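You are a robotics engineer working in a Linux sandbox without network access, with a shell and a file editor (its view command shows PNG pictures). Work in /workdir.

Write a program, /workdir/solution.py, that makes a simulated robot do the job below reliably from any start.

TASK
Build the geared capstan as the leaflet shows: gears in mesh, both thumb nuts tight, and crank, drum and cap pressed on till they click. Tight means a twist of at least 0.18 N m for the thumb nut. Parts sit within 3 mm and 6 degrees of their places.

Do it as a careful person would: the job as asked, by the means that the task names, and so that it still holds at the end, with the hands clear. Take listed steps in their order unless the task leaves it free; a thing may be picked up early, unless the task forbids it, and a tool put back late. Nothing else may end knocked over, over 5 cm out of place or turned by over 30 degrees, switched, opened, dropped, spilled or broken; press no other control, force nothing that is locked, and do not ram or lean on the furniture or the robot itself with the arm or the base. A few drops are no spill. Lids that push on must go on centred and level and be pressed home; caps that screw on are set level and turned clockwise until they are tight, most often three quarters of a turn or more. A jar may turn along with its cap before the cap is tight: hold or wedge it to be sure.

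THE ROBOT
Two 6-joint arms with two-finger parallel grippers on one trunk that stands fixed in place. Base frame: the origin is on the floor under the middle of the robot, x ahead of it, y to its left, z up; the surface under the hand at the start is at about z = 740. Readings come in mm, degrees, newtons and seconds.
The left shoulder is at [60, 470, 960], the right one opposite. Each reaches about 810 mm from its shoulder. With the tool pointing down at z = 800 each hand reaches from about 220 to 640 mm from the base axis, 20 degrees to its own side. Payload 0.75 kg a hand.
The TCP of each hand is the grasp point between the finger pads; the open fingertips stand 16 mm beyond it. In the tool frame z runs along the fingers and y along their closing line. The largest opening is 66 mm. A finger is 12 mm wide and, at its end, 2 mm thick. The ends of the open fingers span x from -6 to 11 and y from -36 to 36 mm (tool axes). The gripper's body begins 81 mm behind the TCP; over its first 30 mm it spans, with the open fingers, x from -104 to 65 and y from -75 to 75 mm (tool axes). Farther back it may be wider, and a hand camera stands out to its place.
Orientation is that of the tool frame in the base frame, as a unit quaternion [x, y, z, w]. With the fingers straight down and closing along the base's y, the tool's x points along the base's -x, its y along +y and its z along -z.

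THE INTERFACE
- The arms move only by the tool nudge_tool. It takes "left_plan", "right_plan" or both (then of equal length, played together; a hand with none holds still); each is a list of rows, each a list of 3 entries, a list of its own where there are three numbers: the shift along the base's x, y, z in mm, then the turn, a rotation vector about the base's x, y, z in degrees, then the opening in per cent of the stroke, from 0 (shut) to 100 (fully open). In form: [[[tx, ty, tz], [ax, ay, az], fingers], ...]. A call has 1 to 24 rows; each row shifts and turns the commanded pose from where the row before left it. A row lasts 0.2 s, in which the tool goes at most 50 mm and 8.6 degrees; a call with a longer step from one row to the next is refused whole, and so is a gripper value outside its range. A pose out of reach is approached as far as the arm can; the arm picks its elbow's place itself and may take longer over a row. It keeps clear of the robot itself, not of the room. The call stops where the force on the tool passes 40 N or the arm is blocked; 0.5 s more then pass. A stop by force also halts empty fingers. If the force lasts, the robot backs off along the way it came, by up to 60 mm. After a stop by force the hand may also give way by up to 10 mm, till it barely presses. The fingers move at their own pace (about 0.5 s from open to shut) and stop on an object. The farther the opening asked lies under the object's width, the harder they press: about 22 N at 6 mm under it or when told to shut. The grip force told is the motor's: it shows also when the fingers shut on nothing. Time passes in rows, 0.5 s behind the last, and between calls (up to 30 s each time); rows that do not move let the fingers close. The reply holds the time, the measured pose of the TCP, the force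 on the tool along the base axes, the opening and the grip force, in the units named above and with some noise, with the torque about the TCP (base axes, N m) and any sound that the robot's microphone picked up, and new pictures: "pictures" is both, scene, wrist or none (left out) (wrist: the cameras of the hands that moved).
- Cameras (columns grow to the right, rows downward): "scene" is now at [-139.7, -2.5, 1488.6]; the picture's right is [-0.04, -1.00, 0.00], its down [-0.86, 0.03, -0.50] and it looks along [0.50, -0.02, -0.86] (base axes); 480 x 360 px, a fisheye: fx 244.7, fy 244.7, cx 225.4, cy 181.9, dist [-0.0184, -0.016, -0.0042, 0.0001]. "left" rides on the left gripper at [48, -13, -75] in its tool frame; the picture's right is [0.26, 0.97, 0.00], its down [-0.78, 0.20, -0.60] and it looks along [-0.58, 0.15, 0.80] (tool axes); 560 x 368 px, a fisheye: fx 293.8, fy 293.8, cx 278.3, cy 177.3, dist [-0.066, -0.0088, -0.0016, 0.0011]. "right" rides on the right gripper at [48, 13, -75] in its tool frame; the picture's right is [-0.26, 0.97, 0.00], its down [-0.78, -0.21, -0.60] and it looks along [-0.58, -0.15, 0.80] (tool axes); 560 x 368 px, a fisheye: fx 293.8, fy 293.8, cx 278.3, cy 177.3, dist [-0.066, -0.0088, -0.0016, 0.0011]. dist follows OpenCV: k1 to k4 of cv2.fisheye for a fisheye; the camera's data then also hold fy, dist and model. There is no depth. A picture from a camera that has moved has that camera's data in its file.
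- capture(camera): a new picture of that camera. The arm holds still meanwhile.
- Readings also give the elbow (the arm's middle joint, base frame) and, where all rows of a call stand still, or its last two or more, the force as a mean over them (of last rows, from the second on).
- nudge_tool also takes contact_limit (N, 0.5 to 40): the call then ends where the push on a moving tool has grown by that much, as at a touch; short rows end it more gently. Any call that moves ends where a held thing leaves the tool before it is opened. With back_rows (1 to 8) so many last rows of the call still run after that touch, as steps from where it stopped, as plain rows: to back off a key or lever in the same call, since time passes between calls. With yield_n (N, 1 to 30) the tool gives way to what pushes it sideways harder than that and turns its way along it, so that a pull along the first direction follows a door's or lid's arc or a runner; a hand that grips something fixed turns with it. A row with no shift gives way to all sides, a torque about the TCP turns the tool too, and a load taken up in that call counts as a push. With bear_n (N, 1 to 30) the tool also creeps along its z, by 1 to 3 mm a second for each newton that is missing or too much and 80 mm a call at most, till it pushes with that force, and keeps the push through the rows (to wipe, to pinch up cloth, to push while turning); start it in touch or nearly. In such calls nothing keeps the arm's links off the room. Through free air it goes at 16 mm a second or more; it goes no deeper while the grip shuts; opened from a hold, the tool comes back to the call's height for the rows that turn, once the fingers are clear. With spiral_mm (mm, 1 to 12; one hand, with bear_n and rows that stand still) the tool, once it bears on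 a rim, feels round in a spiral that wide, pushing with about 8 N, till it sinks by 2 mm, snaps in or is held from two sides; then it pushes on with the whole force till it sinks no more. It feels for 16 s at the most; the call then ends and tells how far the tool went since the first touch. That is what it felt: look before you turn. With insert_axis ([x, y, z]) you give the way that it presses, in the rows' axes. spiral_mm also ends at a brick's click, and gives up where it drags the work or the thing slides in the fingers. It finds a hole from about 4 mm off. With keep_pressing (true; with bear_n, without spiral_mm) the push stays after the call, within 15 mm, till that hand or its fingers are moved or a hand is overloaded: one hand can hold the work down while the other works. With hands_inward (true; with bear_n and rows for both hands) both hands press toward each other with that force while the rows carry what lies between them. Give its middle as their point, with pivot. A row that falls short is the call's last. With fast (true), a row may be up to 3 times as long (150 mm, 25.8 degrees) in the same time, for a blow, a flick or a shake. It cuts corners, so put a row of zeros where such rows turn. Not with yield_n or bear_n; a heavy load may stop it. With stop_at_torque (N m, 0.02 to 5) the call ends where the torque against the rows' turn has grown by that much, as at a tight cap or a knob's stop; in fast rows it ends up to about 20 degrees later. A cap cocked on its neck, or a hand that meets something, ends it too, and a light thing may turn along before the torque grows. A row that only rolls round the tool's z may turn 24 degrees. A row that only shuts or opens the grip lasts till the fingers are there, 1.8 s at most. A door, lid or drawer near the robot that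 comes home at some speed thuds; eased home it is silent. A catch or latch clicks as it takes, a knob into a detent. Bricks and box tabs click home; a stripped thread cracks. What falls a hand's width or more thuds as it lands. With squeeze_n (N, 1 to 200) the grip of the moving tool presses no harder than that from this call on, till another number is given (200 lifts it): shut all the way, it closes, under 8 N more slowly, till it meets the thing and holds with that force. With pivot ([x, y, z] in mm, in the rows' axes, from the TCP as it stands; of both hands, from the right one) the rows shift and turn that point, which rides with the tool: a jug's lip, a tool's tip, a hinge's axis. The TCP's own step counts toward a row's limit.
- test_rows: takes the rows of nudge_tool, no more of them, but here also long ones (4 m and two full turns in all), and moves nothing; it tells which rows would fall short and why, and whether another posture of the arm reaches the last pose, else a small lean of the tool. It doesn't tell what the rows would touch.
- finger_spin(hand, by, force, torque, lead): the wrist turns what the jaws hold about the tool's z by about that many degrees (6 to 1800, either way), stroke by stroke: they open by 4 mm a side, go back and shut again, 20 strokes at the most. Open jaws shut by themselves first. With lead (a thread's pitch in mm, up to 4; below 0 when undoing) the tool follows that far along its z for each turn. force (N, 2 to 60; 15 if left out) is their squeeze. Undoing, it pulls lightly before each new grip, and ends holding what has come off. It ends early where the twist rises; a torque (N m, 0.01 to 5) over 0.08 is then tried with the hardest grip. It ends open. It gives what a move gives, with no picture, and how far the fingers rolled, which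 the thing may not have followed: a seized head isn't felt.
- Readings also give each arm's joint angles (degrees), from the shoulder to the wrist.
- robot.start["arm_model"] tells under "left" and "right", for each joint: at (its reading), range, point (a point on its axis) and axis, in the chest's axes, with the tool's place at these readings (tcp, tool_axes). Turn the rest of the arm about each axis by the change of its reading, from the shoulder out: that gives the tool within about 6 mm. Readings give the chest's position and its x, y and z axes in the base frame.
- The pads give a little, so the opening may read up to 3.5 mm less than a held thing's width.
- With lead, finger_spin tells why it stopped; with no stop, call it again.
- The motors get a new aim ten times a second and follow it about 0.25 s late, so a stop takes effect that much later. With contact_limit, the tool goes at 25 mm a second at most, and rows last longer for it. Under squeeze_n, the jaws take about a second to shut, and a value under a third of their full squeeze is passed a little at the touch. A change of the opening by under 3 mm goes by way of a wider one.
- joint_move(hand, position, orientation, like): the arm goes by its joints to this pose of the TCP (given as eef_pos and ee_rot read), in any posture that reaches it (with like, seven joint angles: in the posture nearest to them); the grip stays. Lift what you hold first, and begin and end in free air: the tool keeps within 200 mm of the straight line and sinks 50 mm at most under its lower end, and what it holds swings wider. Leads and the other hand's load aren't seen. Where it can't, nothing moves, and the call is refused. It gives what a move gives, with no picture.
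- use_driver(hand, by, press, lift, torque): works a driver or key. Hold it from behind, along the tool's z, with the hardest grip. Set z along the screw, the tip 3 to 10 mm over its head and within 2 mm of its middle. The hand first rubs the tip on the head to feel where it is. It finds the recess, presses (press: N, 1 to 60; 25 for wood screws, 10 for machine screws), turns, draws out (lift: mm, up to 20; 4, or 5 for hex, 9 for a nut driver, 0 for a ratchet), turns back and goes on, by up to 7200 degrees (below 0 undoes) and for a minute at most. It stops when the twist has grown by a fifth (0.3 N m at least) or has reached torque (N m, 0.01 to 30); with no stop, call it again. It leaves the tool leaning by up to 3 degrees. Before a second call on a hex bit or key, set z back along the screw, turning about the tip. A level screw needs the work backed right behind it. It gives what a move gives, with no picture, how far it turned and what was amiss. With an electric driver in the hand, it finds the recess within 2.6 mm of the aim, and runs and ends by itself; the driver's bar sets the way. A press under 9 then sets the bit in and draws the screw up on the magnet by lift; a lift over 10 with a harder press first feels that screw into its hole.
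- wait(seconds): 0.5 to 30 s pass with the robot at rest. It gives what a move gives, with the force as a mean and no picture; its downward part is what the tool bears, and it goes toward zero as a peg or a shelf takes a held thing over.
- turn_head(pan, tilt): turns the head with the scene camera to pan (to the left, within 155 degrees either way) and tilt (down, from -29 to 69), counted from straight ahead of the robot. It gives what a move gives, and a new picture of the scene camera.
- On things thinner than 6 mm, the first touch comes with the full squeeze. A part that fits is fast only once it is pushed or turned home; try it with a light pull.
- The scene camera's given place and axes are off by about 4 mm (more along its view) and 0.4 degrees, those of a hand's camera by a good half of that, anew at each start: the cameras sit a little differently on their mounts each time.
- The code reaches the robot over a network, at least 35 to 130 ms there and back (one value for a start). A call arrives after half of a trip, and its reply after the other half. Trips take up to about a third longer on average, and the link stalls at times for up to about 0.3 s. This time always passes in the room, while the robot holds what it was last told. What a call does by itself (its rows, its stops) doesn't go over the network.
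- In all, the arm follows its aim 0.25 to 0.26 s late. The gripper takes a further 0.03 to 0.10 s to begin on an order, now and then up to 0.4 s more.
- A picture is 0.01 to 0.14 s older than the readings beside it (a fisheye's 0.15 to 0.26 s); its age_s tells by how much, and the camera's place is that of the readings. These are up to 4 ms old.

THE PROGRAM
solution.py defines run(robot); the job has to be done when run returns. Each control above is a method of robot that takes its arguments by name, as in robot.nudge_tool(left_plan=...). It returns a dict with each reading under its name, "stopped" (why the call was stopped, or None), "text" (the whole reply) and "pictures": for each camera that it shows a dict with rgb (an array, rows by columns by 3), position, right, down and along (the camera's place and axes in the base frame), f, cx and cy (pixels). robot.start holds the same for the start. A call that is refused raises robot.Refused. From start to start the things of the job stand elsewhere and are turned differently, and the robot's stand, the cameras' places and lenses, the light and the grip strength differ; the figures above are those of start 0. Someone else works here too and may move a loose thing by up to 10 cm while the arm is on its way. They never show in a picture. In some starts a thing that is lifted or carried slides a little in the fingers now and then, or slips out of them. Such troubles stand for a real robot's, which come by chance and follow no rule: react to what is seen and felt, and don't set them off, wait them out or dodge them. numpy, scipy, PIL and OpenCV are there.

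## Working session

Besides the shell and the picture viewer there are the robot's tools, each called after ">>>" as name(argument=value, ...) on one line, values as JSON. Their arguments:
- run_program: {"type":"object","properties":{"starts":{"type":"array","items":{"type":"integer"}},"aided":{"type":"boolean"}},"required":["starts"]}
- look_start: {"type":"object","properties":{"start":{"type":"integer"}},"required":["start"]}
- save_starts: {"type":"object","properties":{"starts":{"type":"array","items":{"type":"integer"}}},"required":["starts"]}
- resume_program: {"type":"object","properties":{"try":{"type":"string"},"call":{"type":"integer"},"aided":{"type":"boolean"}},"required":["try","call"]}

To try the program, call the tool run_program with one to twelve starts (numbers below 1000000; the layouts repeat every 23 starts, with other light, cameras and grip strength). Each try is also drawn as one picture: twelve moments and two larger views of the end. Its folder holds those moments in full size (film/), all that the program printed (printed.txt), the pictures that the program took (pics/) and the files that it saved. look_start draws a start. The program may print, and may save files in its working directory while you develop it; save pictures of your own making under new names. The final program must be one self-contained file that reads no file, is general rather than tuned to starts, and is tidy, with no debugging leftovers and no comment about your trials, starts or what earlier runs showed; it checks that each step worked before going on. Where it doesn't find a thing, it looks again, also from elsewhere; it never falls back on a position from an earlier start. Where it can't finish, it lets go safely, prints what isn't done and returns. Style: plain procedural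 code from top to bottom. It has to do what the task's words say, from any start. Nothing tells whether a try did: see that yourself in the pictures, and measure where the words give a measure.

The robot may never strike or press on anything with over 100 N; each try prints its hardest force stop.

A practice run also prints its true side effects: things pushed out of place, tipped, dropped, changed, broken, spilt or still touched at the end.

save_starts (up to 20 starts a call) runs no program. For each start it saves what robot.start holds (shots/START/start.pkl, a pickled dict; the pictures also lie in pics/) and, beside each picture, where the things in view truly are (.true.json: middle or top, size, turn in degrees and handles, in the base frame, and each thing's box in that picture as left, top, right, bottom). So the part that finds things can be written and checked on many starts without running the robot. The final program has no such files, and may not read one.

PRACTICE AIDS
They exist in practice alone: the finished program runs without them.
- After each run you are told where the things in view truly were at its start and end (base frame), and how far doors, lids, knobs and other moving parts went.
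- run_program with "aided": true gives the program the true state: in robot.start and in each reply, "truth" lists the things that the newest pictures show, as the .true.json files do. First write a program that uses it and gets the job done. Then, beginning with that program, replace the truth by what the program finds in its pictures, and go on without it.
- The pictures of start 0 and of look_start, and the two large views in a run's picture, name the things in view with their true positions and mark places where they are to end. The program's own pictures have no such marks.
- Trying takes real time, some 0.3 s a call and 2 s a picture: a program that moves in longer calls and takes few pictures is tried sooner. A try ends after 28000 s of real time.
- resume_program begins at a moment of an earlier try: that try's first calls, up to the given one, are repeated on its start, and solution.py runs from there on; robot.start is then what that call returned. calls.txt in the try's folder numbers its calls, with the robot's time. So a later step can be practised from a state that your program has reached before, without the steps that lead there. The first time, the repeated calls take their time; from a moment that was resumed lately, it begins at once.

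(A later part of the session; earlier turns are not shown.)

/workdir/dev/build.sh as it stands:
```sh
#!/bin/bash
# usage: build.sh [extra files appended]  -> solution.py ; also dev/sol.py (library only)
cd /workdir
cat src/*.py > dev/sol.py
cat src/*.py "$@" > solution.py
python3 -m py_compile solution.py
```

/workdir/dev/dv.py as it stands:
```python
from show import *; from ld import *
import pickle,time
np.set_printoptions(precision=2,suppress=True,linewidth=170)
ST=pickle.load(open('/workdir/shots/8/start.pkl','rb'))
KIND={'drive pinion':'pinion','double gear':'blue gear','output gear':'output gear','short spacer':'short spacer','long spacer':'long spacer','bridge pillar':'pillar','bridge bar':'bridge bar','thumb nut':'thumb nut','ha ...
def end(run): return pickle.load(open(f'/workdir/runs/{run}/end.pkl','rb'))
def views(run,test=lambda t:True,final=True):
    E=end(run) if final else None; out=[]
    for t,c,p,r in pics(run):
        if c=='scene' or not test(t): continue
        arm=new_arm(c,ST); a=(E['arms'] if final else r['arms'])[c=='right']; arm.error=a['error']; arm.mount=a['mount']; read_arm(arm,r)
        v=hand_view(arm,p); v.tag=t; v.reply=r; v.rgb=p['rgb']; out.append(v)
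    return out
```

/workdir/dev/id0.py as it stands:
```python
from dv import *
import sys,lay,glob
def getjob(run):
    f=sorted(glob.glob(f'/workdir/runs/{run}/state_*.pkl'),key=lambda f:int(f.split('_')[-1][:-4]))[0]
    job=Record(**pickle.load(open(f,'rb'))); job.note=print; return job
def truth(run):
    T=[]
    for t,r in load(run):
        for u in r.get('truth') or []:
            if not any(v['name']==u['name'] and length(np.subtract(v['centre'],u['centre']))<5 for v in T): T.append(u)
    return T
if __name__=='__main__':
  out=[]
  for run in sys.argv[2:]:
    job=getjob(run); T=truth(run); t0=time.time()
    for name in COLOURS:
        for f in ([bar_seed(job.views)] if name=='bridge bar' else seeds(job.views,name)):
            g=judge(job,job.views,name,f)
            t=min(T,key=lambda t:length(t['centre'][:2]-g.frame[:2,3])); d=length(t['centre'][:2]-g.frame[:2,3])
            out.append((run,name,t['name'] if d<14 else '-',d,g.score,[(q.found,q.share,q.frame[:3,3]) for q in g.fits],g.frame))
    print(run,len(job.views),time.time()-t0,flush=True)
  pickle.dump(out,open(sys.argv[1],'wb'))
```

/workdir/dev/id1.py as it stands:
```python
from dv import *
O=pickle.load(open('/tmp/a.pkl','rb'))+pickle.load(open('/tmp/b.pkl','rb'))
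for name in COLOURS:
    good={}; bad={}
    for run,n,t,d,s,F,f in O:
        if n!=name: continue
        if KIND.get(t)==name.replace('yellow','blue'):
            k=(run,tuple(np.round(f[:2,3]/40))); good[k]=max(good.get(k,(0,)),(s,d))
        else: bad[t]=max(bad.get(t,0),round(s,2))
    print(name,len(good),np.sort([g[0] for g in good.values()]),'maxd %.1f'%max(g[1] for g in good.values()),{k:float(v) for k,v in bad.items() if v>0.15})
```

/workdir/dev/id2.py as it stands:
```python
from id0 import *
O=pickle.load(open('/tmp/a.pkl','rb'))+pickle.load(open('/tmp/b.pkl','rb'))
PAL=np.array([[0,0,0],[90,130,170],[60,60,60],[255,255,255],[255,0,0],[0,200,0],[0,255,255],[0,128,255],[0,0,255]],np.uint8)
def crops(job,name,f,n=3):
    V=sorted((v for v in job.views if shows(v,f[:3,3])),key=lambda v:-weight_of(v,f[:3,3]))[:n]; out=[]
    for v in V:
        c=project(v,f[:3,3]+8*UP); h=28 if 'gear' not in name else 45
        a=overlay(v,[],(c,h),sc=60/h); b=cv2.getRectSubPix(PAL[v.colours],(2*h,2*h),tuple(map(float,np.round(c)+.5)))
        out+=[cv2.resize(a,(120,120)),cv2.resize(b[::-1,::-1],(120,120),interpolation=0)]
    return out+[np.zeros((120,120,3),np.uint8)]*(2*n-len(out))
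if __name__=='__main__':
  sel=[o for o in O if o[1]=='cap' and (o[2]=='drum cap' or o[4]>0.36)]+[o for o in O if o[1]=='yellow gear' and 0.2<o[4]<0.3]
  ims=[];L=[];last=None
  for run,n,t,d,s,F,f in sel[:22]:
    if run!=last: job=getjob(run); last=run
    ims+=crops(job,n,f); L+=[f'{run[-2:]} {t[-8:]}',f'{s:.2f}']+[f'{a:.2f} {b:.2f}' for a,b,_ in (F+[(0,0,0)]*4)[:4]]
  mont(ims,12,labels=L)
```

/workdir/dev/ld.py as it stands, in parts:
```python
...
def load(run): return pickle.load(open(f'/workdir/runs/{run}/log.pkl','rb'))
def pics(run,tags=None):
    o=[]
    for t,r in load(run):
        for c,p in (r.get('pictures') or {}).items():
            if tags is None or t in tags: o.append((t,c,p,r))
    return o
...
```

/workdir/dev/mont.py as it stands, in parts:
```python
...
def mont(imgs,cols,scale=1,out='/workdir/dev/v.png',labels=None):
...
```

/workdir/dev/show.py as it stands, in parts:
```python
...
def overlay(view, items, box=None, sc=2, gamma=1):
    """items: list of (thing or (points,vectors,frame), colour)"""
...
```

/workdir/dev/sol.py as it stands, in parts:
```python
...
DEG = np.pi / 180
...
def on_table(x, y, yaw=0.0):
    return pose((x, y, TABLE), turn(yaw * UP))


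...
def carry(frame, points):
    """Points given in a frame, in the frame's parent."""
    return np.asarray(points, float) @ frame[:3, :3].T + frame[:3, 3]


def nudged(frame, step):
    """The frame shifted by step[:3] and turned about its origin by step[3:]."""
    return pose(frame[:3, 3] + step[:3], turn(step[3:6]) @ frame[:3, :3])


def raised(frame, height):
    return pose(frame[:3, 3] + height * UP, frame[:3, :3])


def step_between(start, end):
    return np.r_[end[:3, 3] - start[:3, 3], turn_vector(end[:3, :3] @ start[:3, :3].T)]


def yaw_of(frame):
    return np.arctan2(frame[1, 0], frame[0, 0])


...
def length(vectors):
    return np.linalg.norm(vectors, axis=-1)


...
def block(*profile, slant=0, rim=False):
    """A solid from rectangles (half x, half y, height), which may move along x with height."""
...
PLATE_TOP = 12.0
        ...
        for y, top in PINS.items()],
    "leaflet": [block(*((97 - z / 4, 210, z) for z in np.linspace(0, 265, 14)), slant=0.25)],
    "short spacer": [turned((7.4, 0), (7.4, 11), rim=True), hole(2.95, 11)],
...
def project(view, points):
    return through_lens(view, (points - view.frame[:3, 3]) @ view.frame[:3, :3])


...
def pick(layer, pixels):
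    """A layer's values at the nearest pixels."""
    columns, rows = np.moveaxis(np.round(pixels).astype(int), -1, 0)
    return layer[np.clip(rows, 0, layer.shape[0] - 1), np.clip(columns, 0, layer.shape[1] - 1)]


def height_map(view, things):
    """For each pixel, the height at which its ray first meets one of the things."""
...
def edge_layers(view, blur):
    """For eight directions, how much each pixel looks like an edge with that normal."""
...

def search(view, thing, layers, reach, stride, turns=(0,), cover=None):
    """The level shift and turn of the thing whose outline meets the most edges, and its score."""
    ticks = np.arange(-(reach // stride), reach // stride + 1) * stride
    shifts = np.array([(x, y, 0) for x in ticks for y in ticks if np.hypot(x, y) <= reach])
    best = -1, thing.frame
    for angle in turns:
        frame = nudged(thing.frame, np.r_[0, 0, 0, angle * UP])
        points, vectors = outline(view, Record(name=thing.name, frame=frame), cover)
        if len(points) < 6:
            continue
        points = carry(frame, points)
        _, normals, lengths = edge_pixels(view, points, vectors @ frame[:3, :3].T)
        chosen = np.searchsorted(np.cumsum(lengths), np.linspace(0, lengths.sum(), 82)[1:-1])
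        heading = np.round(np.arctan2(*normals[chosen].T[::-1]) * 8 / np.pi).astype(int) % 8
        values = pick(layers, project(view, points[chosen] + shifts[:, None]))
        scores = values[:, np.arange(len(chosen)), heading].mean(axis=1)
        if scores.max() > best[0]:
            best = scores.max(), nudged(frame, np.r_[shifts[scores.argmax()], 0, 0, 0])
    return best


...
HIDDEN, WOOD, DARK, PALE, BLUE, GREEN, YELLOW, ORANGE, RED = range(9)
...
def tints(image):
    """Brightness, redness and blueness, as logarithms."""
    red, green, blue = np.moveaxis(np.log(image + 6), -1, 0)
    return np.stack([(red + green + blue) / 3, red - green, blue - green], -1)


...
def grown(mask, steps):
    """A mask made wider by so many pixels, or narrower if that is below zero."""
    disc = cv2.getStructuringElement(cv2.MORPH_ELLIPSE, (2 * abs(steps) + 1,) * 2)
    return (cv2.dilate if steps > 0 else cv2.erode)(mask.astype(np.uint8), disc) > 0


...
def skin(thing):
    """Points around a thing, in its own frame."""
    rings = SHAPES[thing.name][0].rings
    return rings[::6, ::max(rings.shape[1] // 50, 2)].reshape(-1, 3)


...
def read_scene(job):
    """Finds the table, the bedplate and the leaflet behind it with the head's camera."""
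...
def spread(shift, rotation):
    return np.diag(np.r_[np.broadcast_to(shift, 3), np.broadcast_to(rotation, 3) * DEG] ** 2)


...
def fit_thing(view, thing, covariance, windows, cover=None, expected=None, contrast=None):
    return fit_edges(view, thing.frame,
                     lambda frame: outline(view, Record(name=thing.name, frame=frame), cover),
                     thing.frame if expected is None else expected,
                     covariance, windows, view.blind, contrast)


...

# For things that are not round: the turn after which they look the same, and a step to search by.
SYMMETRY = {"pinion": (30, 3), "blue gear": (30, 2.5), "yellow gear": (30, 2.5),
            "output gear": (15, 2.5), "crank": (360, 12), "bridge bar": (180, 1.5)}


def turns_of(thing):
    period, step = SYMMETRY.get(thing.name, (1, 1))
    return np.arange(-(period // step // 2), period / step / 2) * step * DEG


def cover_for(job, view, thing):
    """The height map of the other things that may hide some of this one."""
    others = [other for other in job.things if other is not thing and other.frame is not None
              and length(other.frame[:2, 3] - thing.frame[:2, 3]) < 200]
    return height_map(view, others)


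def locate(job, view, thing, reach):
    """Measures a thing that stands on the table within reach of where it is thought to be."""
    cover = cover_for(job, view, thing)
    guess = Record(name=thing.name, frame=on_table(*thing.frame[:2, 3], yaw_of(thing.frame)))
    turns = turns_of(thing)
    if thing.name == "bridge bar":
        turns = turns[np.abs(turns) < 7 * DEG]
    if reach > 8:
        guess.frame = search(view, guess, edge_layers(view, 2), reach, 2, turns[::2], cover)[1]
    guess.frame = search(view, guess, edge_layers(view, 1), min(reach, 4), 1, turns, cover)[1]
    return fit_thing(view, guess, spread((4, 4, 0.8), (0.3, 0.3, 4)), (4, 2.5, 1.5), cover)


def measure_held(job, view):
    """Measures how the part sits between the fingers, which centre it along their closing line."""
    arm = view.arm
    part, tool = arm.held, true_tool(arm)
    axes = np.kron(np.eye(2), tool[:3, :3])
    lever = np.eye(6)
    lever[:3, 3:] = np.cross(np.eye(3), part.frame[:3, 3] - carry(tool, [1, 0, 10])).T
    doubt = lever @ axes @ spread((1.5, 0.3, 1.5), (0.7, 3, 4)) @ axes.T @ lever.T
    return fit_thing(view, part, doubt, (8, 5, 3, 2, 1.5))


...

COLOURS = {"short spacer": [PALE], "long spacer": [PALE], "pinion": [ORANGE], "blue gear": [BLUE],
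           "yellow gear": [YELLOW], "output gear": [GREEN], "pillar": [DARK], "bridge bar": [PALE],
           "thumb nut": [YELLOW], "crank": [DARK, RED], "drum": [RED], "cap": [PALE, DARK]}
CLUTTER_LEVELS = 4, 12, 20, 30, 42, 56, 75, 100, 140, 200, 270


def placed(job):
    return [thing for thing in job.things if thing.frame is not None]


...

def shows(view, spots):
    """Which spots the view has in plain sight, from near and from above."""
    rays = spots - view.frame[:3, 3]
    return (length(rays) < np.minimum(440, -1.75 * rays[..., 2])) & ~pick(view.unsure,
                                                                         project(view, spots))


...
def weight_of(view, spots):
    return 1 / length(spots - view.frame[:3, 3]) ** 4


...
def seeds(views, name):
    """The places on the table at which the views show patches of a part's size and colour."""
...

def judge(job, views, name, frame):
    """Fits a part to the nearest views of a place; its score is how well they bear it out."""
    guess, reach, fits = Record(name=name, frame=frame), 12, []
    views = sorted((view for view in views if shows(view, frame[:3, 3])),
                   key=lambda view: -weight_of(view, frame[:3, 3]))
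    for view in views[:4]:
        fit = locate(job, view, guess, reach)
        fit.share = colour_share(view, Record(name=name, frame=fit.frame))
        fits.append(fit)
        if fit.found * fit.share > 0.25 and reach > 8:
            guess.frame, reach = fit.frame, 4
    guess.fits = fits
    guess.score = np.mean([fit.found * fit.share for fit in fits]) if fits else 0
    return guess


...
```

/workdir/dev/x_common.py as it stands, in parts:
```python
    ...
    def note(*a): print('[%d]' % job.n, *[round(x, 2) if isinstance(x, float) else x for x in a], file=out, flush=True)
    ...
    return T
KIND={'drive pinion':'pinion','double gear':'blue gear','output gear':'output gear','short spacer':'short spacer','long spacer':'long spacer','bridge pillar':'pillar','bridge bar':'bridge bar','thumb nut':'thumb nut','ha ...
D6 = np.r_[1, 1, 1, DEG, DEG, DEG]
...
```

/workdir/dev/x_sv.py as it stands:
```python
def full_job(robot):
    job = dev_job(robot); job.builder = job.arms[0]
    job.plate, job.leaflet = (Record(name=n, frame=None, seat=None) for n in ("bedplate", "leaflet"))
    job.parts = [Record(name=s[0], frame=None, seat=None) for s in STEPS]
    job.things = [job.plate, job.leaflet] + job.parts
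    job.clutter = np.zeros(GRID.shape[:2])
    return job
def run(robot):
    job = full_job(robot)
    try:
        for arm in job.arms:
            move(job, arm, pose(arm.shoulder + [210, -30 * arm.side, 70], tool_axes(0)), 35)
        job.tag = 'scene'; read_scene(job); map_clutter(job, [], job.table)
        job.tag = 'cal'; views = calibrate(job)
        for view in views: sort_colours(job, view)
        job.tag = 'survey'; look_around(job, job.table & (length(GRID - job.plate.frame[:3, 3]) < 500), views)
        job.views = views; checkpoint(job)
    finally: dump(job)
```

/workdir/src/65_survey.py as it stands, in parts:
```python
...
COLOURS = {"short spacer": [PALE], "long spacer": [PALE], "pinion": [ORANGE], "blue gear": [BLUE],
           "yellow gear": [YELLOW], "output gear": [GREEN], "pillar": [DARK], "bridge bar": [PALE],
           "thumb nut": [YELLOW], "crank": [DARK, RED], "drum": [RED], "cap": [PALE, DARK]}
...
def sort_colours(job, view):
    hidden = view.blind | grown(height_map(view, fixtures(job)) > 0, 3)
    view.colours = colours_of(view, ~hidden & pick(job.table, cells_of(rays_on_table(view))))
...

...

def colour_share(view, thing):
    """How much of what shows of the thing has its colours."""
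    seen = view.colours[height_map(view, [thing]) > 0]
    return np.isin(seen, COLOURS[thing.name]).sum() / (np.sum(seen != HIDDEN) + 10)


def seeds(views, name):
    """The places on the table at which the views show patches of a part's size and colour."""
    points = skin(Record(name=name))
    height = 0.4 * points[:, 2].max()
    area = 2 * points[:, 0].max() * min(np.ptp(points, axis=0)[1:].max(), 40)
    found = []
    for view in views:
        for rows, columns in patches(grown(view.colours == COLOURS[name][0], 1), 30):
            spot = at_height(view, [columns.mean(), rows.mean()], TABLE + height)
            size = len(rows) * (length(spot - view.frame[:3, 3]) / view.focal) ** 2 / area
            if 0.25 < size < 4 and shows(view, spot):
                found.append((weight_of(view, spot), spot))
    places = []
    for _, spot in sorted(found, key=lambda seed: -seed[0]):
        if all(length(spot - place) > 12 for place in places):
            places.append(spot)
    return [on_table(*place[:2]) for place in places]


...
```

View /workdir/dev/v.png

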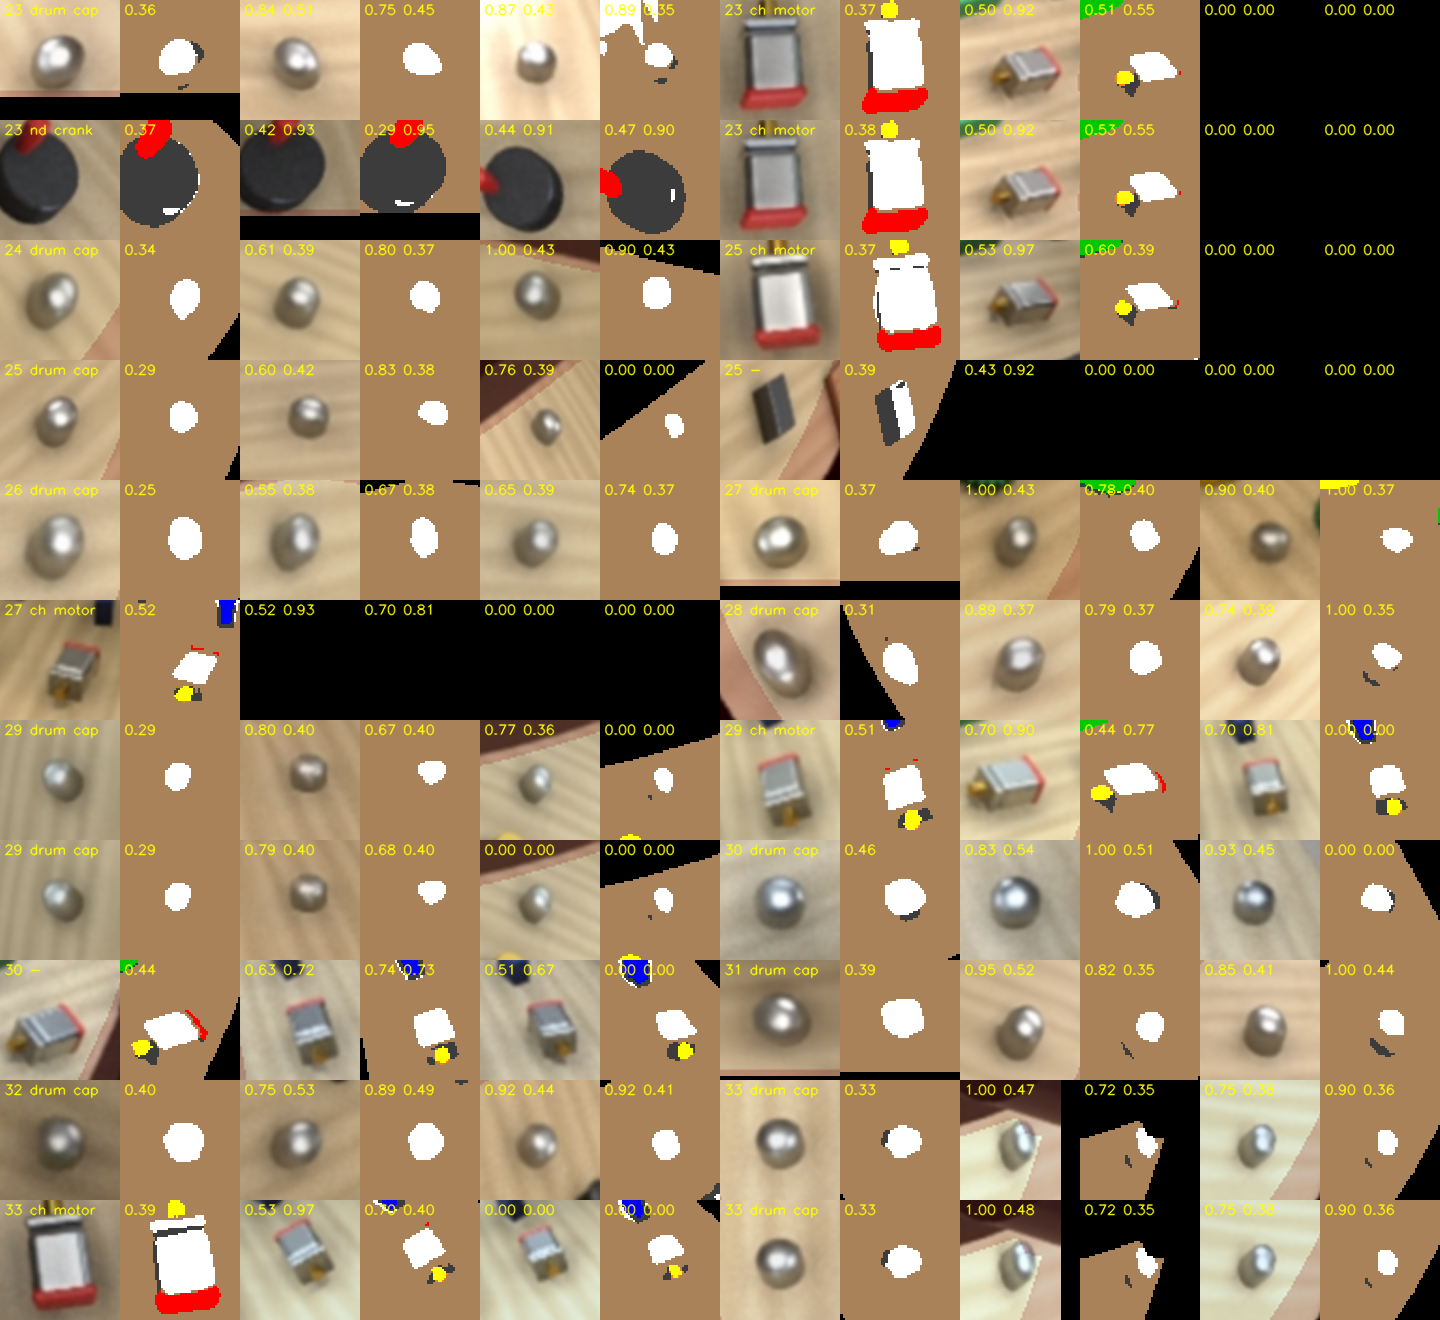

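```bash
cd /workdir; python3 - <<'E'
s=open('src/65_survey.py').read()
a=s.index('def colour_share'); b=s.index('def seeds')
s=s[:a]+'''def likeness(view, thing):
    """From 0 to 1, how well the thing's colours fill its outline, with bare wood around it."""
    inside = height_map(view, [thing]) > 0
    seen, around = view.colours[inside], view.colours[grown(inside, 7) & ~grown(inside, 2)]
    share = np.isin(seen, COLOURS[thing.name]).sum() / (np.sum(seen != HIDDEN) + 10)
    bare = 1 - np.sum(around > WOOD) / (np.sum(around != HIDDEN) + 10)
    if thing.name == "cap":  # its flanks mirror the wood
        share = np.interp(share, (0, 0.33, 0.55, 1), (0, 0.9, 0.9, 0.3))
    return share * bare ** 3


'''+s[b:]
s=s.replace('colour_share','likeness')
open('src/65_survey.py','w').write(s)
E
dev/build.sh dev/x_common.py dev/x_sv.py; cd dev; export OMP_NUM_THREADS=1 OPENBLAS_NUM_THREADS=1; python3 id0.py /tmp/a.pkl 022_start{23..28} >/dev/null & python3 id0.py /tmp/b.pkl 022_start{29..34} >/dev/null; wait; python3 id1.py; python3 - <<'E'
from dv import *
O=pickle.load(open('/tmp/a.pkl','rb'))+pickle.load(open('/tmp/b.pkl','rb'))
for run,n,t,d,s,F,f in O:
    if ('spacer' in n and 'spacer' in t) or (n=='yellow gear' and s<0.4 and t!='-' and s>0.1): print(run[-2:],n,t,round(s,2),[(round(float(a),2),round(float(b),2)) for a,b,_ in F],np.ptp([p for _,_,p in F],axis=0))
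E
```

```text
short spacer 12 [0.55 0.58 0.61 0.64 0.66 0.67 0.68 0.7  0.72 0.73 0.73 0.76] maxd 6.7 {'-': 0.19, 'drum cap': 0.22, 'launch motor': 0.21, 'long spacer': 0.69}
long spacer 11 [0.4  0.5  0.53 0.55 0.57 0.59 0.6  0.63 0.65 0.66 0.68] maxd 8.3 {'drum cap': 0.22, 'short spacer': 0.44}
pinion 12 [0.55 0.59 0.6  0.6  0.63 0.65 0.65 0.65 0.65 0.67 0.7  0.71] maxd 7.2 {}
blue gear 12 [0.43 0.56 0.56 0.58 0.6  0.61 0.62 0.62 0.63 0.64 0.65 0.68] maxd 9.9 {}
yellow gear 12 [0.18 0.18 0.46 0.51 0.66 0.67 0.67 0.68 0.68 0.69 0.69 0.71] maxd 7.3 {}
output gear 13 [0.55 0.6  0.61 0.63 0.64 0.66 0.7  0.71 0.72 0.73 0.76 0.76 0.79] maxd 9.0 {}
pillar 24 [0.59 0.63 0.65 0.68 0.68 0.69 0.71 0.71 0.72 0.73 0.74 0.75 0.76 0.78 0.78 0.79 0.79 0.79 0.79 0.8  0.81 0.82 0.82 0.84] maxd 8.3 {'deck bollard': 0.2, '-': 0.19}
bridge bar 12 [0.75 0.75 0.76 0.76 0.78 0.78 0.8  0.8  0.81 0.81 0.83 0.85] maxd 7.3 {}
thumb nut 24 [0.41 0.45 0.48 0.49 0.54 0.56 0.58 0.59 0.59 0.61 0.61 0.62 0.62 0.63 0.64 0.65 0.66 0.67 0.67 0.67 0.68 0.69 0.72 0.73] maxd 9.9 {}
crank 12 [0.55 0.71 0.73 0.78 0.82 0.83 0.83 0.83 0.84 0.84 0.85 0.88] maxd 10.6 {}
drum 12 [0.67 0.7  0.72 0.78 0.79 0.79 0.8  0.8  0.8  0.81 0.81 0.82] maxd 11.1 {}
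cap 12 [0.63 0.66 0.67 0.71 0.74 0.75 0.76 0.77 0.77 0.81 0.83 0.83] maxd 10.3 {'-': 0.38, 'launch motor': 0.22, 'short spacer': 0.47, 'long spacer': 0.45, 'bridge pillar': 0.27}
23 short spacer short spacer 0.7 [(0.81, 0.57), (0.84, 0.96), (0.86, 0.9), (0.92, 0.81)] [2.3  2.28 0.02]
23 long spacer short spacer 0.24 [(0.72, 0.41), (0.44, 0.56), (0.41, 0.38), (0.47, 0.57)] [6.02 4.01 0.14]
24 short spacer long spacer 0.22 [(0.81, 0.68), (0.42, 0.27), (0.31, 0.29), (0.39, 0.28)] [3.53 0.37 0.36]
24 short spacer long spacer 0.24 [(0.48, 0.02), (0.78, 0.67), (0.74, 0.58), (0.38, 0.02)] [5.13 3.14 0.3 ]
24 short spacer long spacer 0.19 [(0.3, 0.19), (0.81, 0.68), (0.3, 0.24), (0.31, 0.29)] [5.13 4.44 0.37]
24 short spacer short spacer 0.61 [(0.94, 0.76), (0.8, 0.81), (0.96, 0.5), (0.89, 0.66)] [0.7  1.06 0.05]
24 long spacer long spacer 0.57 [(0.87, 0.51), (0.89, 0.83), (0.85, 0.88), (0.88, 0.42)] [0.53 0.57 0.11]
24 long spacer short spacer 0.25 [(0.7, 0.57), (0.45, 0.53), (0.52, 0.34), (0.36, 0.47)] [4.38 6.6  0.14]
25 short spacer long spacer 0.33 [(0.78, 0.77), (0.7, 0.62), (0.4, 0.19), (0.55, 0.39)] [9.27 4.32 0.23]
25 short spacer long spacer 0.35 [(0.78, 0.76), (0.54, 0.52), (0.7, 0.62), (0.41, 0.19)] [4.84 4.28 0.24]
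25 short spacer short spacer 0.73 [(0.93, 0.83), (0.97, 0.77), (0.95, 0.71)] [1.24 0.7  0.06]
25 short spacer long spacer 0.4 [(0.78, 0.76), (0.71, 0.62), (0.37, 0.19), (0.77, 0.62)] [4.84 7.92 0.25]
25 long spacer long spacer 0.65 [(0.88, 0.59), (0.82, 0.71), (0.94, 0.83), (0.97, 0.74)] [1.07 2.09 0.02]
25 long spacer short spacer 0.37 [(0.74, 0.6), (0.74, 0.52), (0.56, 0.49)] [2.78 9.41 0.17]
26 short spacer short spacer 0.58 [(0.76, 0.69), (0.86, 0.69), (0.84, 0.69), (0.84, 0.75)] [0.77 1.65 0.11]
26 short spacer long spacer 0.47 [(0.76, 0.81), (0.84, 0.84), (0.34, 0.07), (0.74, 0.75)] [7.72 8.72 0.18]
26 short spacer long spacer 0.45 [(0.76, 0.81), (0.83, 0.84), (0.34, 0.07), (0.63, 0.75)] [7.58 8.57 0.18]
26 long spacer short spacer 0.14 [(0.64, 0.47), (0.31, 0.29), (0.28, 0.31), (0.3, 0.32)] [3.97 7.89 0.25]
26 long spacer long spacer 0.53 [(0.79, 0.63), (0.92, 0.67), (0.76, 0.61), (0.84, 0.67)] [0.78 1.48 0.04]
26 long spacer long spacer 0.53 [(0.79, 0.63), (0.92, 0.67), (0.76, 0.61), (0.84, 0.67)] [0.78 1.48 0.05]
27 short spacer short spacer 0.55 [(0.78, 0.69), (0.87, 0.8), (0.81, 0.49), (0.84, 0.68)] [2.05 0.95 0.1 ]
27 short spacer long spacer 0.69 [(0.79, 0.89), (0.84, 0.81)] [5.62 2.1  0.04]
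27 long spacer short spacer 0.24 [(0.66, 0.47), (0.33, 0.49), (0.39, 0.31), (0.74, 0.5)] [5.46 6.87 0.16]
27 long spacer long spacer 0.68 [(0.9, 0.76), (0.8, 0.84)] [0.11 0.35 0.03]
28 short spacer short spacer 0.66 [(0.92, 0.77), (0.88, 0.63), (0.93, 0.72), (0.95, 0.74)] [1.79 1.51 0.06]
28 short spacer long spacer 0.48 [(0.81, 0.83), (0.31, 0.11), (0.87, 0.79), (0.76, 0.69)] [11.13  3.49  0.1 ]
28 long spacer short spacer 0.41 [(0.79, 0.62), (0.83, 0.47), (0.7, 0.51), (0.79, 0.49)] [ 2.31 12.84  0.15]
28 long spacer long spacer 0.6 [(0.85, 0.77), (0.95, 0.54), (0.97, 0.72), (0.78, 0.68)] [0.74 1.22 0.09]
28 yellow gear double gear 0.18 [(0.35, 0.62), (0.32, 0.45), (0.4, 0.44)] [14.74  3.32  0.04]
29 short spacer long spacer 0.29 [(0.83, 0.57), (0.31, 0.11), (0.2, 0.0), (0.85, 0.79)] [5.22 7.83 0.16]
29 short spacer short spacer 0.76 [(0.89, 0.89), (0.93, 0.77), (0.95, 0.81)] [1.45 1.   0.03]
29 long spacer long spacer 0.66 [(0.86, 0.87), (1.0, 0.71), (0.85, 0.48), (0.95, 0.83)] [1.44 0.84 0.05]
29 long spacer short spacer 0.31 [(0.66, 0.65), (0.29, 0.38), (0.71, 0.55)] [5.55 2.22 0.12]
30 short spacer short spacer 0.64 [(0.8, 0.84), (0.81, 0.67), (0.83, 0.82), (0.9, 0.73)] [1.14 1.15 0.04]
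30 short spacer long spacer 0.21 [(0.79, 0.6), (0.37, 0.38), (0.31, 0.11), (0.36, 0.55)] [7.29 3.7  0.18]
30 short spacer long spacer 0.21 [(0.78, 0.6), (0.38, 0.38), (0.32, 0.11), (0.34, 0.55)] [7.18 3.72 0.2 ]
30 long spacer short spacer 0.44 [(0.75, 0.7), (0.89, 0.53), (0.84, 0.61), (0.47, 0.51)] [6.2  7.41 0.15]
30 long spacer long spacer 0.63 [(0.91, 0.82), (0.86, 0.65), (0.89, 0.68), (0.86, 0.7)] [0.59 2.01 0.08]
30 long spacer long spacer 0.26 [(0.26, 0.01), (0.3, 0.44), (0.43, 0.67), (0.86, 0.7)] [11.37 12.81  0.19]
31 short spacer long spacer 0.37 [(0.89, 0.95), (0.56, 0.02), (0.53, 0.45)] [3.08 5.95 0.18]
31 short spacer short spacer 0.73 [(0.93, 0.83), (0.92, 0.85), (0.95, 0.66), (0.95, 0.78)] [0.66 1.6  0.07]
31 short spacer long spacer 0.24 [(0.39, 0.33), (0.47, 0.36), (0.53, 0.44), (0.82, 0.53)] [2.12 7.91 0.16]
31 long spacer long spacer 0.56 [(0.81, 0.87), (0.86, 0.34), (0.87, 0.79)] [2.5  4.08 0.08]
31 long spacer short spacer 0.26 [(0.64, 0.52), (0.69, 0.61), (0.32, 0.03), (0.61, 0.47)] [5.87 8.4  0.12]
31 long spacer long spacer 0.59 [(0.81, 0.87), (0.86, 0.34), (0.87, 0.79), (0.83, 0.79)] [3.41 5.48 0.08]
31 yellow gear double gear 0.18 [(0.24, 0.33), (0.29, 0.29), (0.46, 0.79)] [8.44 3.14 0.09]
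32 short spacer short spacer 0.72 [(0.9, 0.74), (0.8, 0.85), (0.85, 0.85), (1.0, 0.83)] [1.04 1.25 0.09]
32 short spacer long spacer 0.3 [(0.76, 0.76), (0.43, 0.02)] [6.2  0.09 0.07]
32 short spacer long spacer 0.24 [(0.39, 0.17), (0.53, 0.33), (0.78, 0.62)] [4.12 3.82 0.03]
32 long spacer short spacer 0.33 [(0.83, 0.56), (0.26, 0.58), (0.26, 0.31), (0.83, 0.73)] [4.86 6.37 0.39]
32 long spacer long spacer 0.48 [(0.87, 0.7), (0.88, 0.39)] [0.56 1.37 0.03]
32 long spacer long spacer 0.55 [(0.87, 0.7), (0.95, 0.73), (0.88, 0.39)] [0.56 1.56 0.06]
33 short spacer short spacer 0.68 [(0.95, 0.76), (0.97, 0.7), (0.96, 0.71), (0.9, 0.7)] [1.3  1.18 0.05]
33 short spacer long spacer 0.37 [(0.81, 0.9), (0.85, 0.82), (0.39, 0.05), (0.56, 0.05)] [5.72 3.33 0.17]
33 short spacer long spacer 0.36 [(0.85, 0.82), (0.81, 0.9), (0.35, 0.02), (0.58, 0.05)] [5.69 5.56 0.15]
33 short spacer long spacer 0.18 [(0.3, 0.06), (0.18, 0.13), (0.76, 0.65), (0.6, 0.29)] [7.74 2.49 0.03]
33 long spacer short spacer 0.3 [(0.77, 0.6), (0.46, 0.47), (0.4, 0.47), (0.7, 0.49)] [6.56 4.04 0.18]
33 long spacer long spacer 0.5 [(0.84, 0.74), (0.87, 0.78), (0.86, 0.47), (0.84, 0.34)] [1.33 0.64 0.03]
33 long spacer long spacer 0.16 [(0.5, 0.38), (0.17, 0.01), (0.3, 0.47), (0.84, 0.34)] [ 5.51 13.35  0.19]
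34 short spacer short spacer 0.67 [(0.83, 0.74), (0.83, 0.85), (0.77, 0.87), (0.93, 0.76)] [0.99 2.11 0.05]
34 short spacer long spacer 0.3 [(0.77, 0.74), (0.79, 0.53), (0.6, 0.08), (0.51, 0.33)] [5.82 9.82 0.08]
34 short spacer long spacer 0.18 [(0.18, 0.02), (0.79, 0.53), (0.38, 0.29)] [10.85 10.75  0.05]
34 long spacer short spacer 0.25 [(0.78, 0.61), (0.34, 0.47), (0.29, 0.4), (0.49, 0.53)] [4.86 4.87 0.2 ]
34 long spacer long spacer 0.4 [(0.81, 0.55), (0.95, 0.4), (0.89, 0.39), (0.57, 0.77)] [2.38 2.65 0.08]
34 long spacer long spacer 0.39 [(0.81, 0.55), (0.96, 0.4), (0.89, 0.39)] [1.73 2.65 0.07]
34 yellow gear thumb nut 0.11 [(0.27, 0.35), (0.13, 0.33), (0.3, 0.65), (0.27, 0.39)] [17.89  6.23  0.1 ]
```

```bash
cd /workdir/dev; cat > id3.py <<'E'
from id2 import *
ims=[]
for run,p in (('022_start28',(410,-125)),('022_start31',(643,-102))):
    job=getjob(run); ims+=crops(job,'gear',on_table(*p),6)
    print([s[:2,3] for s in seeds(job.views,'yellow gear')])
    for v in job.views:
        if shows(v,np.r_[p,740]): print(v.frame[:3,3],end=' ')
mont(ims,12)
E
python3 id3.py; grep -h "^\[.*\] cal" ../runs/022_start*/notes.txt | awk '{print $8}' | sort -n | head -20 | tr '\n' ' '
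```

```text
[array([496.89,   0.77]), array([ 537.74, -261.83]), array([ 412.77, -120.57])]
[238.19  73.23 970.21] [ 337.45 -308.6   989.45] [387.56  25.7  987.95] [array([337.41,  54.97]), array([ 588.09, -308.73]), array([ 643.84, -102.9 ])]
[ 497.45 -245.46  992.19] [ 571.77 -264.98  990.38] 0.61 0.66 0.67 0.68 0.69 0.74 0.74 0.78 0.81 0.82 0.82 0.82 0.82 0.83 0.83 0.84 0.84 0.84 0.85 0.85 
```

View /workdir/dev/v.png

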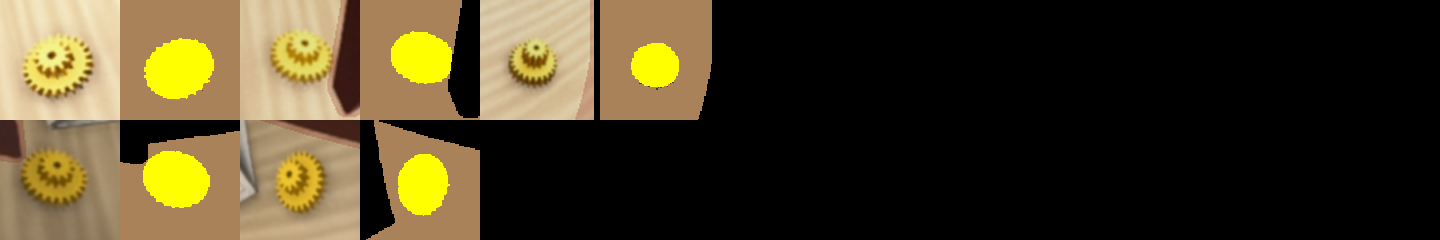

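```bash
cd /workdir; python3 - <<'E'
def sub(f,a,b):
    s=open(f).read(); assert s.count(a)==1,(f,a,s.count(a)); open(f,'w').write(s.replace(a,b))
sub('src/30_shapes.py','''[block(*((97 - z / 4, 210, z) for z in np.linspace(0, 265, 14)), slant=0.25)],''','''[block(*((97 - 0.362 * z, 210, z) for z in np.linspace(0, 265, 14)), slant=0.14)],''')
sub('src/40_sight.py','''def search(view, thing, layers, reach, stride, turns=(0,), cover=None):
    """The level shift and turn of the thing whose outline meets the most edges, and its score."""
    ticks = np.arange(-(reach // stride), reach // stride + 1) * stride
    shifts = np.array([(x, y, 0) for x in ticks for y in ticks if np.hypot(x, y) <= reach])
    best = -1, thing.frame
''','''def level_shifts(reach, stride):
    ticks = np.arange(-(reach // stride), reach // stride + 1) * stride
    return np.array([(x, y, 0) for x in ticks for y in ticks if np.hypot(x, y) <= reach])


def search(view, thing, layers, reach, stride, turns=(0,), cover=None):
    """The score and pose of the thing, shifted and turned so that it meets the most edges."""
    shifts, best = level_shifts(reach, stride), (-1, thing.frame)
''')
s=open('src/65_survey.py').read()
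a=s.index('def likeness'); b=s.index('def seeds'); s=s[:a]+s[b:]
a=s.index('COLOURS = '); b=s.index('CLUTTER_LEVELS ='); col=s[a:b]; s=s[:a]+s[b:]
a=s.index('def placed'); b=s.index('def shows'); mid=s[a:b]; s=s[:a]+s[b:]
a=s.index('def judge'); s=s[:a]+'''def judge(job, views, name, frame):
    """Fits a part to the nearest views of a place; its score is how well they bear it out."""
    guess = Record(name=name, frame=frame, score=0)
    views = sorted((view for view in views if shows(view, frame[:3, 3])),
                   key=lambda view: -weight_of(view, frame[:3, 3]))
    fits = [locate(job, view, guess, 12) for view in views[:4]]
    if fits:
        places = np.array([fit.frame[:3, 3] for fit in fits])
        support = [fit.score for fit in fits] / (1 + (length(places - places[:, None]) / 4.5) ** 4)
        guess.frame = fits[support.sum(axis=1).argmax()].frame
        guess.score = support.sum(axis=1).max() / (len(fits) + 0.3)
    guess.fits = fits
    return guess
'''
open('src/65_survey.py','w').write(s)
s=open('src/60_measure.py').read()
s=s.replace('''

def turns_of''',col+'''

'''+mid+'def turns_of')
a=s.index('def locate'); b=s.index('def measure_held')
s=s[:a]+'''def inside_and_around(view, thing):
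    inside = height_map(view, [thing]) > 0
    return inside, grown(inside, 7) & ~grown(inside, 2)


def likeness(view, thing):
    """From 0 to 1, how well the thing's colours fill its outline, with bare wood around it."""
    inside, around = (view.colours[mask] for mask in inside_and_around(view, thing))
    share = np.isin(inside, COLOURS[thing.name]).sum() / (np.sum(inside != HIDDEN) + 10)
    bare = 1 - np.sum(around > WOOD) / (np.sum(around != HIDDEN) + 10)
    if thing.name == "cap":  # its flanks mirror the wood
        share = np.interp(share, (0, 0.33, 0.55, 1), (0, 0.9, 0.9, 0.3))
    return share * bare ** 3


def search_by_colour(view, thing, reach):
    """The thing's pose, shifted so that its outline best encloses a patch of its colours."""
    shifts, scores = level_shifts(reach, 1.5), 0
    middle = carry(thing.frame, skin(thing)).mean(axis=0)
    moves = project(view, middle + shifts) - project(view, middle)
    own = np.isin(view.colours, COLOURS[thing.name]) * 1.0 - (view.colours == WOOD)
    for sign, mask in zip((1, -1), inside_and_around(view, thing)):
        pixels = np.argwhere(mask)[::mask.sum() // 400 + 1, ::-1]
        scores += sign * pick(own, pixels + moves[:, None]).sum(axis=1) / (len(pixels) + 1)
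    return nudged(thing.frame, np.r_[shifts[scores.argmax()], 0, 0, 0])


def locate(job, view, thing, reach):
    """Measures a thing that stands on the table within reach of where it is thought to be."""
    cover, turns, layers = cover_for(job, view, thing), turns_of(thing), edge_layers(view, 1)
    guess = Record(name=thing.name, frame=on_table(*thing.frame[:2, 3], yaw_of(thing.frame)))
    starts, fits = [guess.frame], []
    if reach > 4:
        starts = [search_by_colour(view, guess, reach),
                  search(view, guess, edge_layers(view, 2), reach, 2, turns[::2], cover)[1]]
    for guess.frame in starts:
        guess.frame = search(view, guess, layers, min(reach, 3), 1, turns, cover)[1]
        fit = fit_thing(view, guess, spread((4, 4, 0.8), (0.3, 0.3, 4)), (4, 2.5, 1.5), cover)
        fit.score = fit.found * likeness(view, Record(name=thing.name, frame=fit.frame))
        fits.append(fit)
        if fit.score > 0.6:
            break
    return max(fits, key=lambda fit: fit.score)


'''+s[b:]
s=s.replace('''    period, step = SYMMETRY.get(thing.name, (1, 1))''','''    period, step = TURNS.get(thing.name, (1, 1))''').replace('''# For things that are not round: the turn after which they look the same, and a step to search by.
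SYMMETRY = {"pinion": (30, 3), "blue gear": (30, 2.5), "yellow gear": (30, 2.5),
            "output gear": (15, 2.5), "crank": (360, 12), "bridge bar": (180, 1.5)}''','''# For things that are not round: the range of turns to search through, and the step, in degrees.
TURNS = {"pinion": (30, 3), "blue gear": (30, 2.5), "yellow gear": (30, 2.5),
         "output gear": (15, 2.5), "crank": (360, 12), "bridge bar": (13.5, 1.5)}''')
open('src/60_measure.py','w').write(s)
E
dev/build.sh dev/x_common.py dev/x_sv.py; cd dev; cat > lf1.py <<'E'
from id0 import *
import sol
for s in range(23,35):
    run=f'022_start{s}'; job=getjob(run); T={t['name']:t for t in truth(run)}
    p=[p for t,c,p,r in pics(run) if c=='scene'][0]
    sol.call=lambda *a,**k: dict(pictures=dict(scene=p)); job.note=lambda *a:0
    pl=job.plate.frame; read_scene(job); job.plate.frame=pl
    fits=[]
    for view in job.views[:14]:
        guess = Record(name="leaflet", frame=search(view, job.leaflet, edge_layers(view, 3), 24, 4, np.arange(-4,5,2)*DEG)[1])
        fit = fit_thing(view, guess, spread((5,5,0.5),(0.1,0.1,2)), (6,3))
        if fit.found > 0.5 and fit.extent > 200: fits.append(step_between(job.leaflet.frame, fit.frame))
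    t=T.get('capstan leaflet'); g=pl[:2,3]-T['capstan bedplate']['centre'][:2]
    print(s,'gauge',g,'head',t and (job.leaflet.frame[:2,3]-g-t['centre'][:2], round(yaw_of(job.leaflet.frame)/DEG-90-t['yaw'],1)),len(fits),np.median(fits,axis=0)/[1,1,1,DEG,DEG,DEG] if fits else 0)
E
python3 lf1.py
```

```text
23 gauge [-3.17 -1.71] head (array([28.27,  1.93]), np.float64(-1.3)) 12 [-21.37  -4.99  -0.    -0.     0.03   0.64]
24 gauge [-0.54 -3.65] head (array([27.61,  3.9 ]), np.float64(0.1)) 11 [-19.91  -8.98   0.03   0.     0.03  -1.16]
25 gauge [-4.87 -4.97] head (array([ 6.03, -2.53]), np.float64(-1.3)) 12 [ 1.93 -3.23 -0.04 -0.01  0.02 -0.02]
26 gauge [-3.75 -0.36] head (array([4.85, 4.84]), np.float64(-0.1)) 12 [ 0.33 -5.23 -0.02  0.    0.03 -0.13]
27 gauge [ 1.42 -0.21] head (array([25.62,  6.89]), np.float64(-1.6)) 12 [-17.88  -8.34  -0.04   0.     0.02   0.96]
28 gauge [-0.72  5.39] head (array([27.31, -3.45]), np.float64(-1.4)) 11 [-18.74   7.21  -0.24   0.04   0.03   1.47]
29 gauge [-6.65  3.8 ] head (array([12.77,  1.34]), np.float64(0.1)) 12 [-4.14 -1.81 -0.04  0.02  0.04 -0.57]
30 gauge [1.75 2.86] head (array([24.44,  9.52]), np.float64(0.4)) 11 [-16.29  -7.92  -0.33   0.     0.04  -0.22]
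31 gauge [-4.91 -0.97] head (array([22.11,  4.36]), np.float64(-1.3)) 12 [-15.    -8.03   0.11  -0.     0.03   0.35]
32 gauge [-1.35  1.14] head (array([16.68,  2.64]), np.float64(0.4)) 11 [-8.34 -3.05 -0.08  0.01  0.02 -0.8 ]
33 gauge [-3.64 -0.12] head (array([23.59,  7.1 ]), np.float64(-0.3)) 10 [-15.11  -7.36  -0.21   0.01   0.02   0.2 ]
34 gauge [2.31 4.14] head (array([36.7 ,  3.92]), np.float64(-0.7)) 10 [-28.26  -1.64   0.01  -0.     0.03   0.85]
```

```bash
cd /workdir; python3 - <<'E'
s=open('src/65_survey.py').read()
s+='''

def study_fixtures(job, views):
    """Places the leaflet better, and finds the plate's crank end by its yellow dot."""
    steps, dots = [np.zeros(6)], 0
    for view in views:
        guess = Record(name="leaflet", frame=search(view, job.leaflet, edge_layers(view, 3), 48, 4,
                                                    np.arange(-4, 5, 2) * DEG)[1])
        fit = fit_thing(view, guess, spread((5, 5, 0.5), (0.1, 0.1, 2)), (6, 3))
        if fit.found > 0.5 and fit.extent > 200:
            steps.append(step_between(job.leaflet.frame, fit.frame))
        ends = carry(job.plate.frame, [[-35, 80.5, PLATE_TOP], [35, -80.5, PLATE_TOP]])
        pixels = project(view, ends)
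        if not pick(view.blind, pixels).any():
            dots += np.sign(np.diff(tints(pick(view.image, pixels))[:, 2])[0])
    job.leaflet.frame = nudged(job.leaflet.frame, np.median(steps, axis=0))
    job.crank_end = 1 if dots >= 0 else -1
    job.note("dots", dots)
'''
open('src/65_survey.py','w').write(s)
E
dev/build.sh dev/x_common.py dev/x_sv.py; cd dev; python3 - <<'E'
s=open('id0.py').read()
s=s.replace("job=getjob(run); T=truth(run); t0=time.time()","""job=getjob(run); T=truth(run); t0=time.time(); job.leaflet.frame=raised(job.leaflet.frame,0); study_fixtures(job,job.views[:14])
    for v in job.views: sort_colours(job,v)""").replace("q.share","q.score")
open('id0.py','w').write(s)
E
export OMP_NUM_THREADS=1 OPENBLAS_NUM_THREADS=1; python3 id0.py /tmp/a.pkl 022_start{23..28} | tr '\n' ' ' & python3 id0.py /tmp/b.pkl 022_start{29..34} >/dev/null; wait; python3 id1.py; python3 - <<'E'
from id0 import *
job=getjob('022_start23'); study_fixtures(job,job.views[:14])
mont([overlay(job.views[i],[(job.leaflet,(0,0,255))],sc=1.4) for i in (0,2,7,9)],2)
E
```

```text
dots 8.0 022_start23 31 50.15886569023132 dots 8.0 022_start24 28 34.03414297103882 dots 7.0 022_start25 29 35.87283992767334 dots 9.0 022_start26 28 32.131840229034424 dots 7.0 022_start27 29 34.190314054489136 dots 8.0 022_start28 31 44.905609369277954 short spacer 12 [0.51 0.54 0.57 0.59 0.61 0.62 0.63 0.64 0.67 0.67 0.68 0.69] maxd 6.6 {'drum cap': 0.23, 'launch motor': 0.16, 'long spacer': 0.37}
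long spacer 12 [0.36 0.46 0.5  0.5  0.51 0.54 0.56 0.59 0.59 0.6  0.61 0.64] maxd 8.4 {'launch motor': 0.16, 'short spacer': 0.23}
pinion 12 [0.51 0.51 0.55 0.56 0.57 0.59 0.59 0.61 0.61 0.61 0.62 0.66] maxd 6.5 {}
blue gear 12 [0.5  0.5  0.53 0.53 0.55 0.56 0.58 0.58 0.58 0.59 0.61 0.62] maxd 10.1 {}
yellow gear 12 [0.33 0.49 0.51 0.51 0.57 0.58 0.6  0.61 0.62 0.63 0.63 0.66] maxd 8.0 {}
output gear 12 [0.37 0.4  0.51 0.53 0.54 0.59 0.62 0.64 0.64 0.7  0.71 0.73] maxd 9.7 {}
pillar 24 [0.54 0.59 0.6  0.63 0.63 0.64 0.64 0.65 0.65 0.66 0.67 0.67 0.68 0.68 0.69 0.71 0.73 0.73 0.73 0.74 0.75 0.75 0.75 0.78] maxd 7.1 {'-': 0.16}
bridge bar 12 [0.5  0.52 0.54 0.54 0.61 0.69 0.7  0.73 0.74 0.74 0.75 0.77] maxd 7.4 {}
thumb nut 24 [0.29 0.36 0.38 0.41 0.42 0.43 0.43 0.48 0.48 0.5  0.5  0.51 0.52 0.54 0.57 0.57 0.58 0.58 0.59 0.61 0.62 0.63 0.63 0.68] maxd 10.7 {}
crank 12 [0.49 0.53 0.61 0.67 0.68 0.71 0.73 0.75 0.75 0.76 0.78 0.81] maxd 13.2 {}
drum 12 [0.35 0.53 0.55 0.56 0.56 0.63 0.64 0.71 0.73 0.74 0.74 0.75] maxd 11.1 {}
cap 12 [0.39 0.42 0.42 0.53 0.55 0.58 0.63 0.63 0.67 0.68 0.71 0.72] maxd 10.9 {'-': 0.38, 'long spacer': 0.32, 'short spacer': 0.37, 'launch motor': 0.18, 'bridge pillar': 0.19}
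dots 8.0
```

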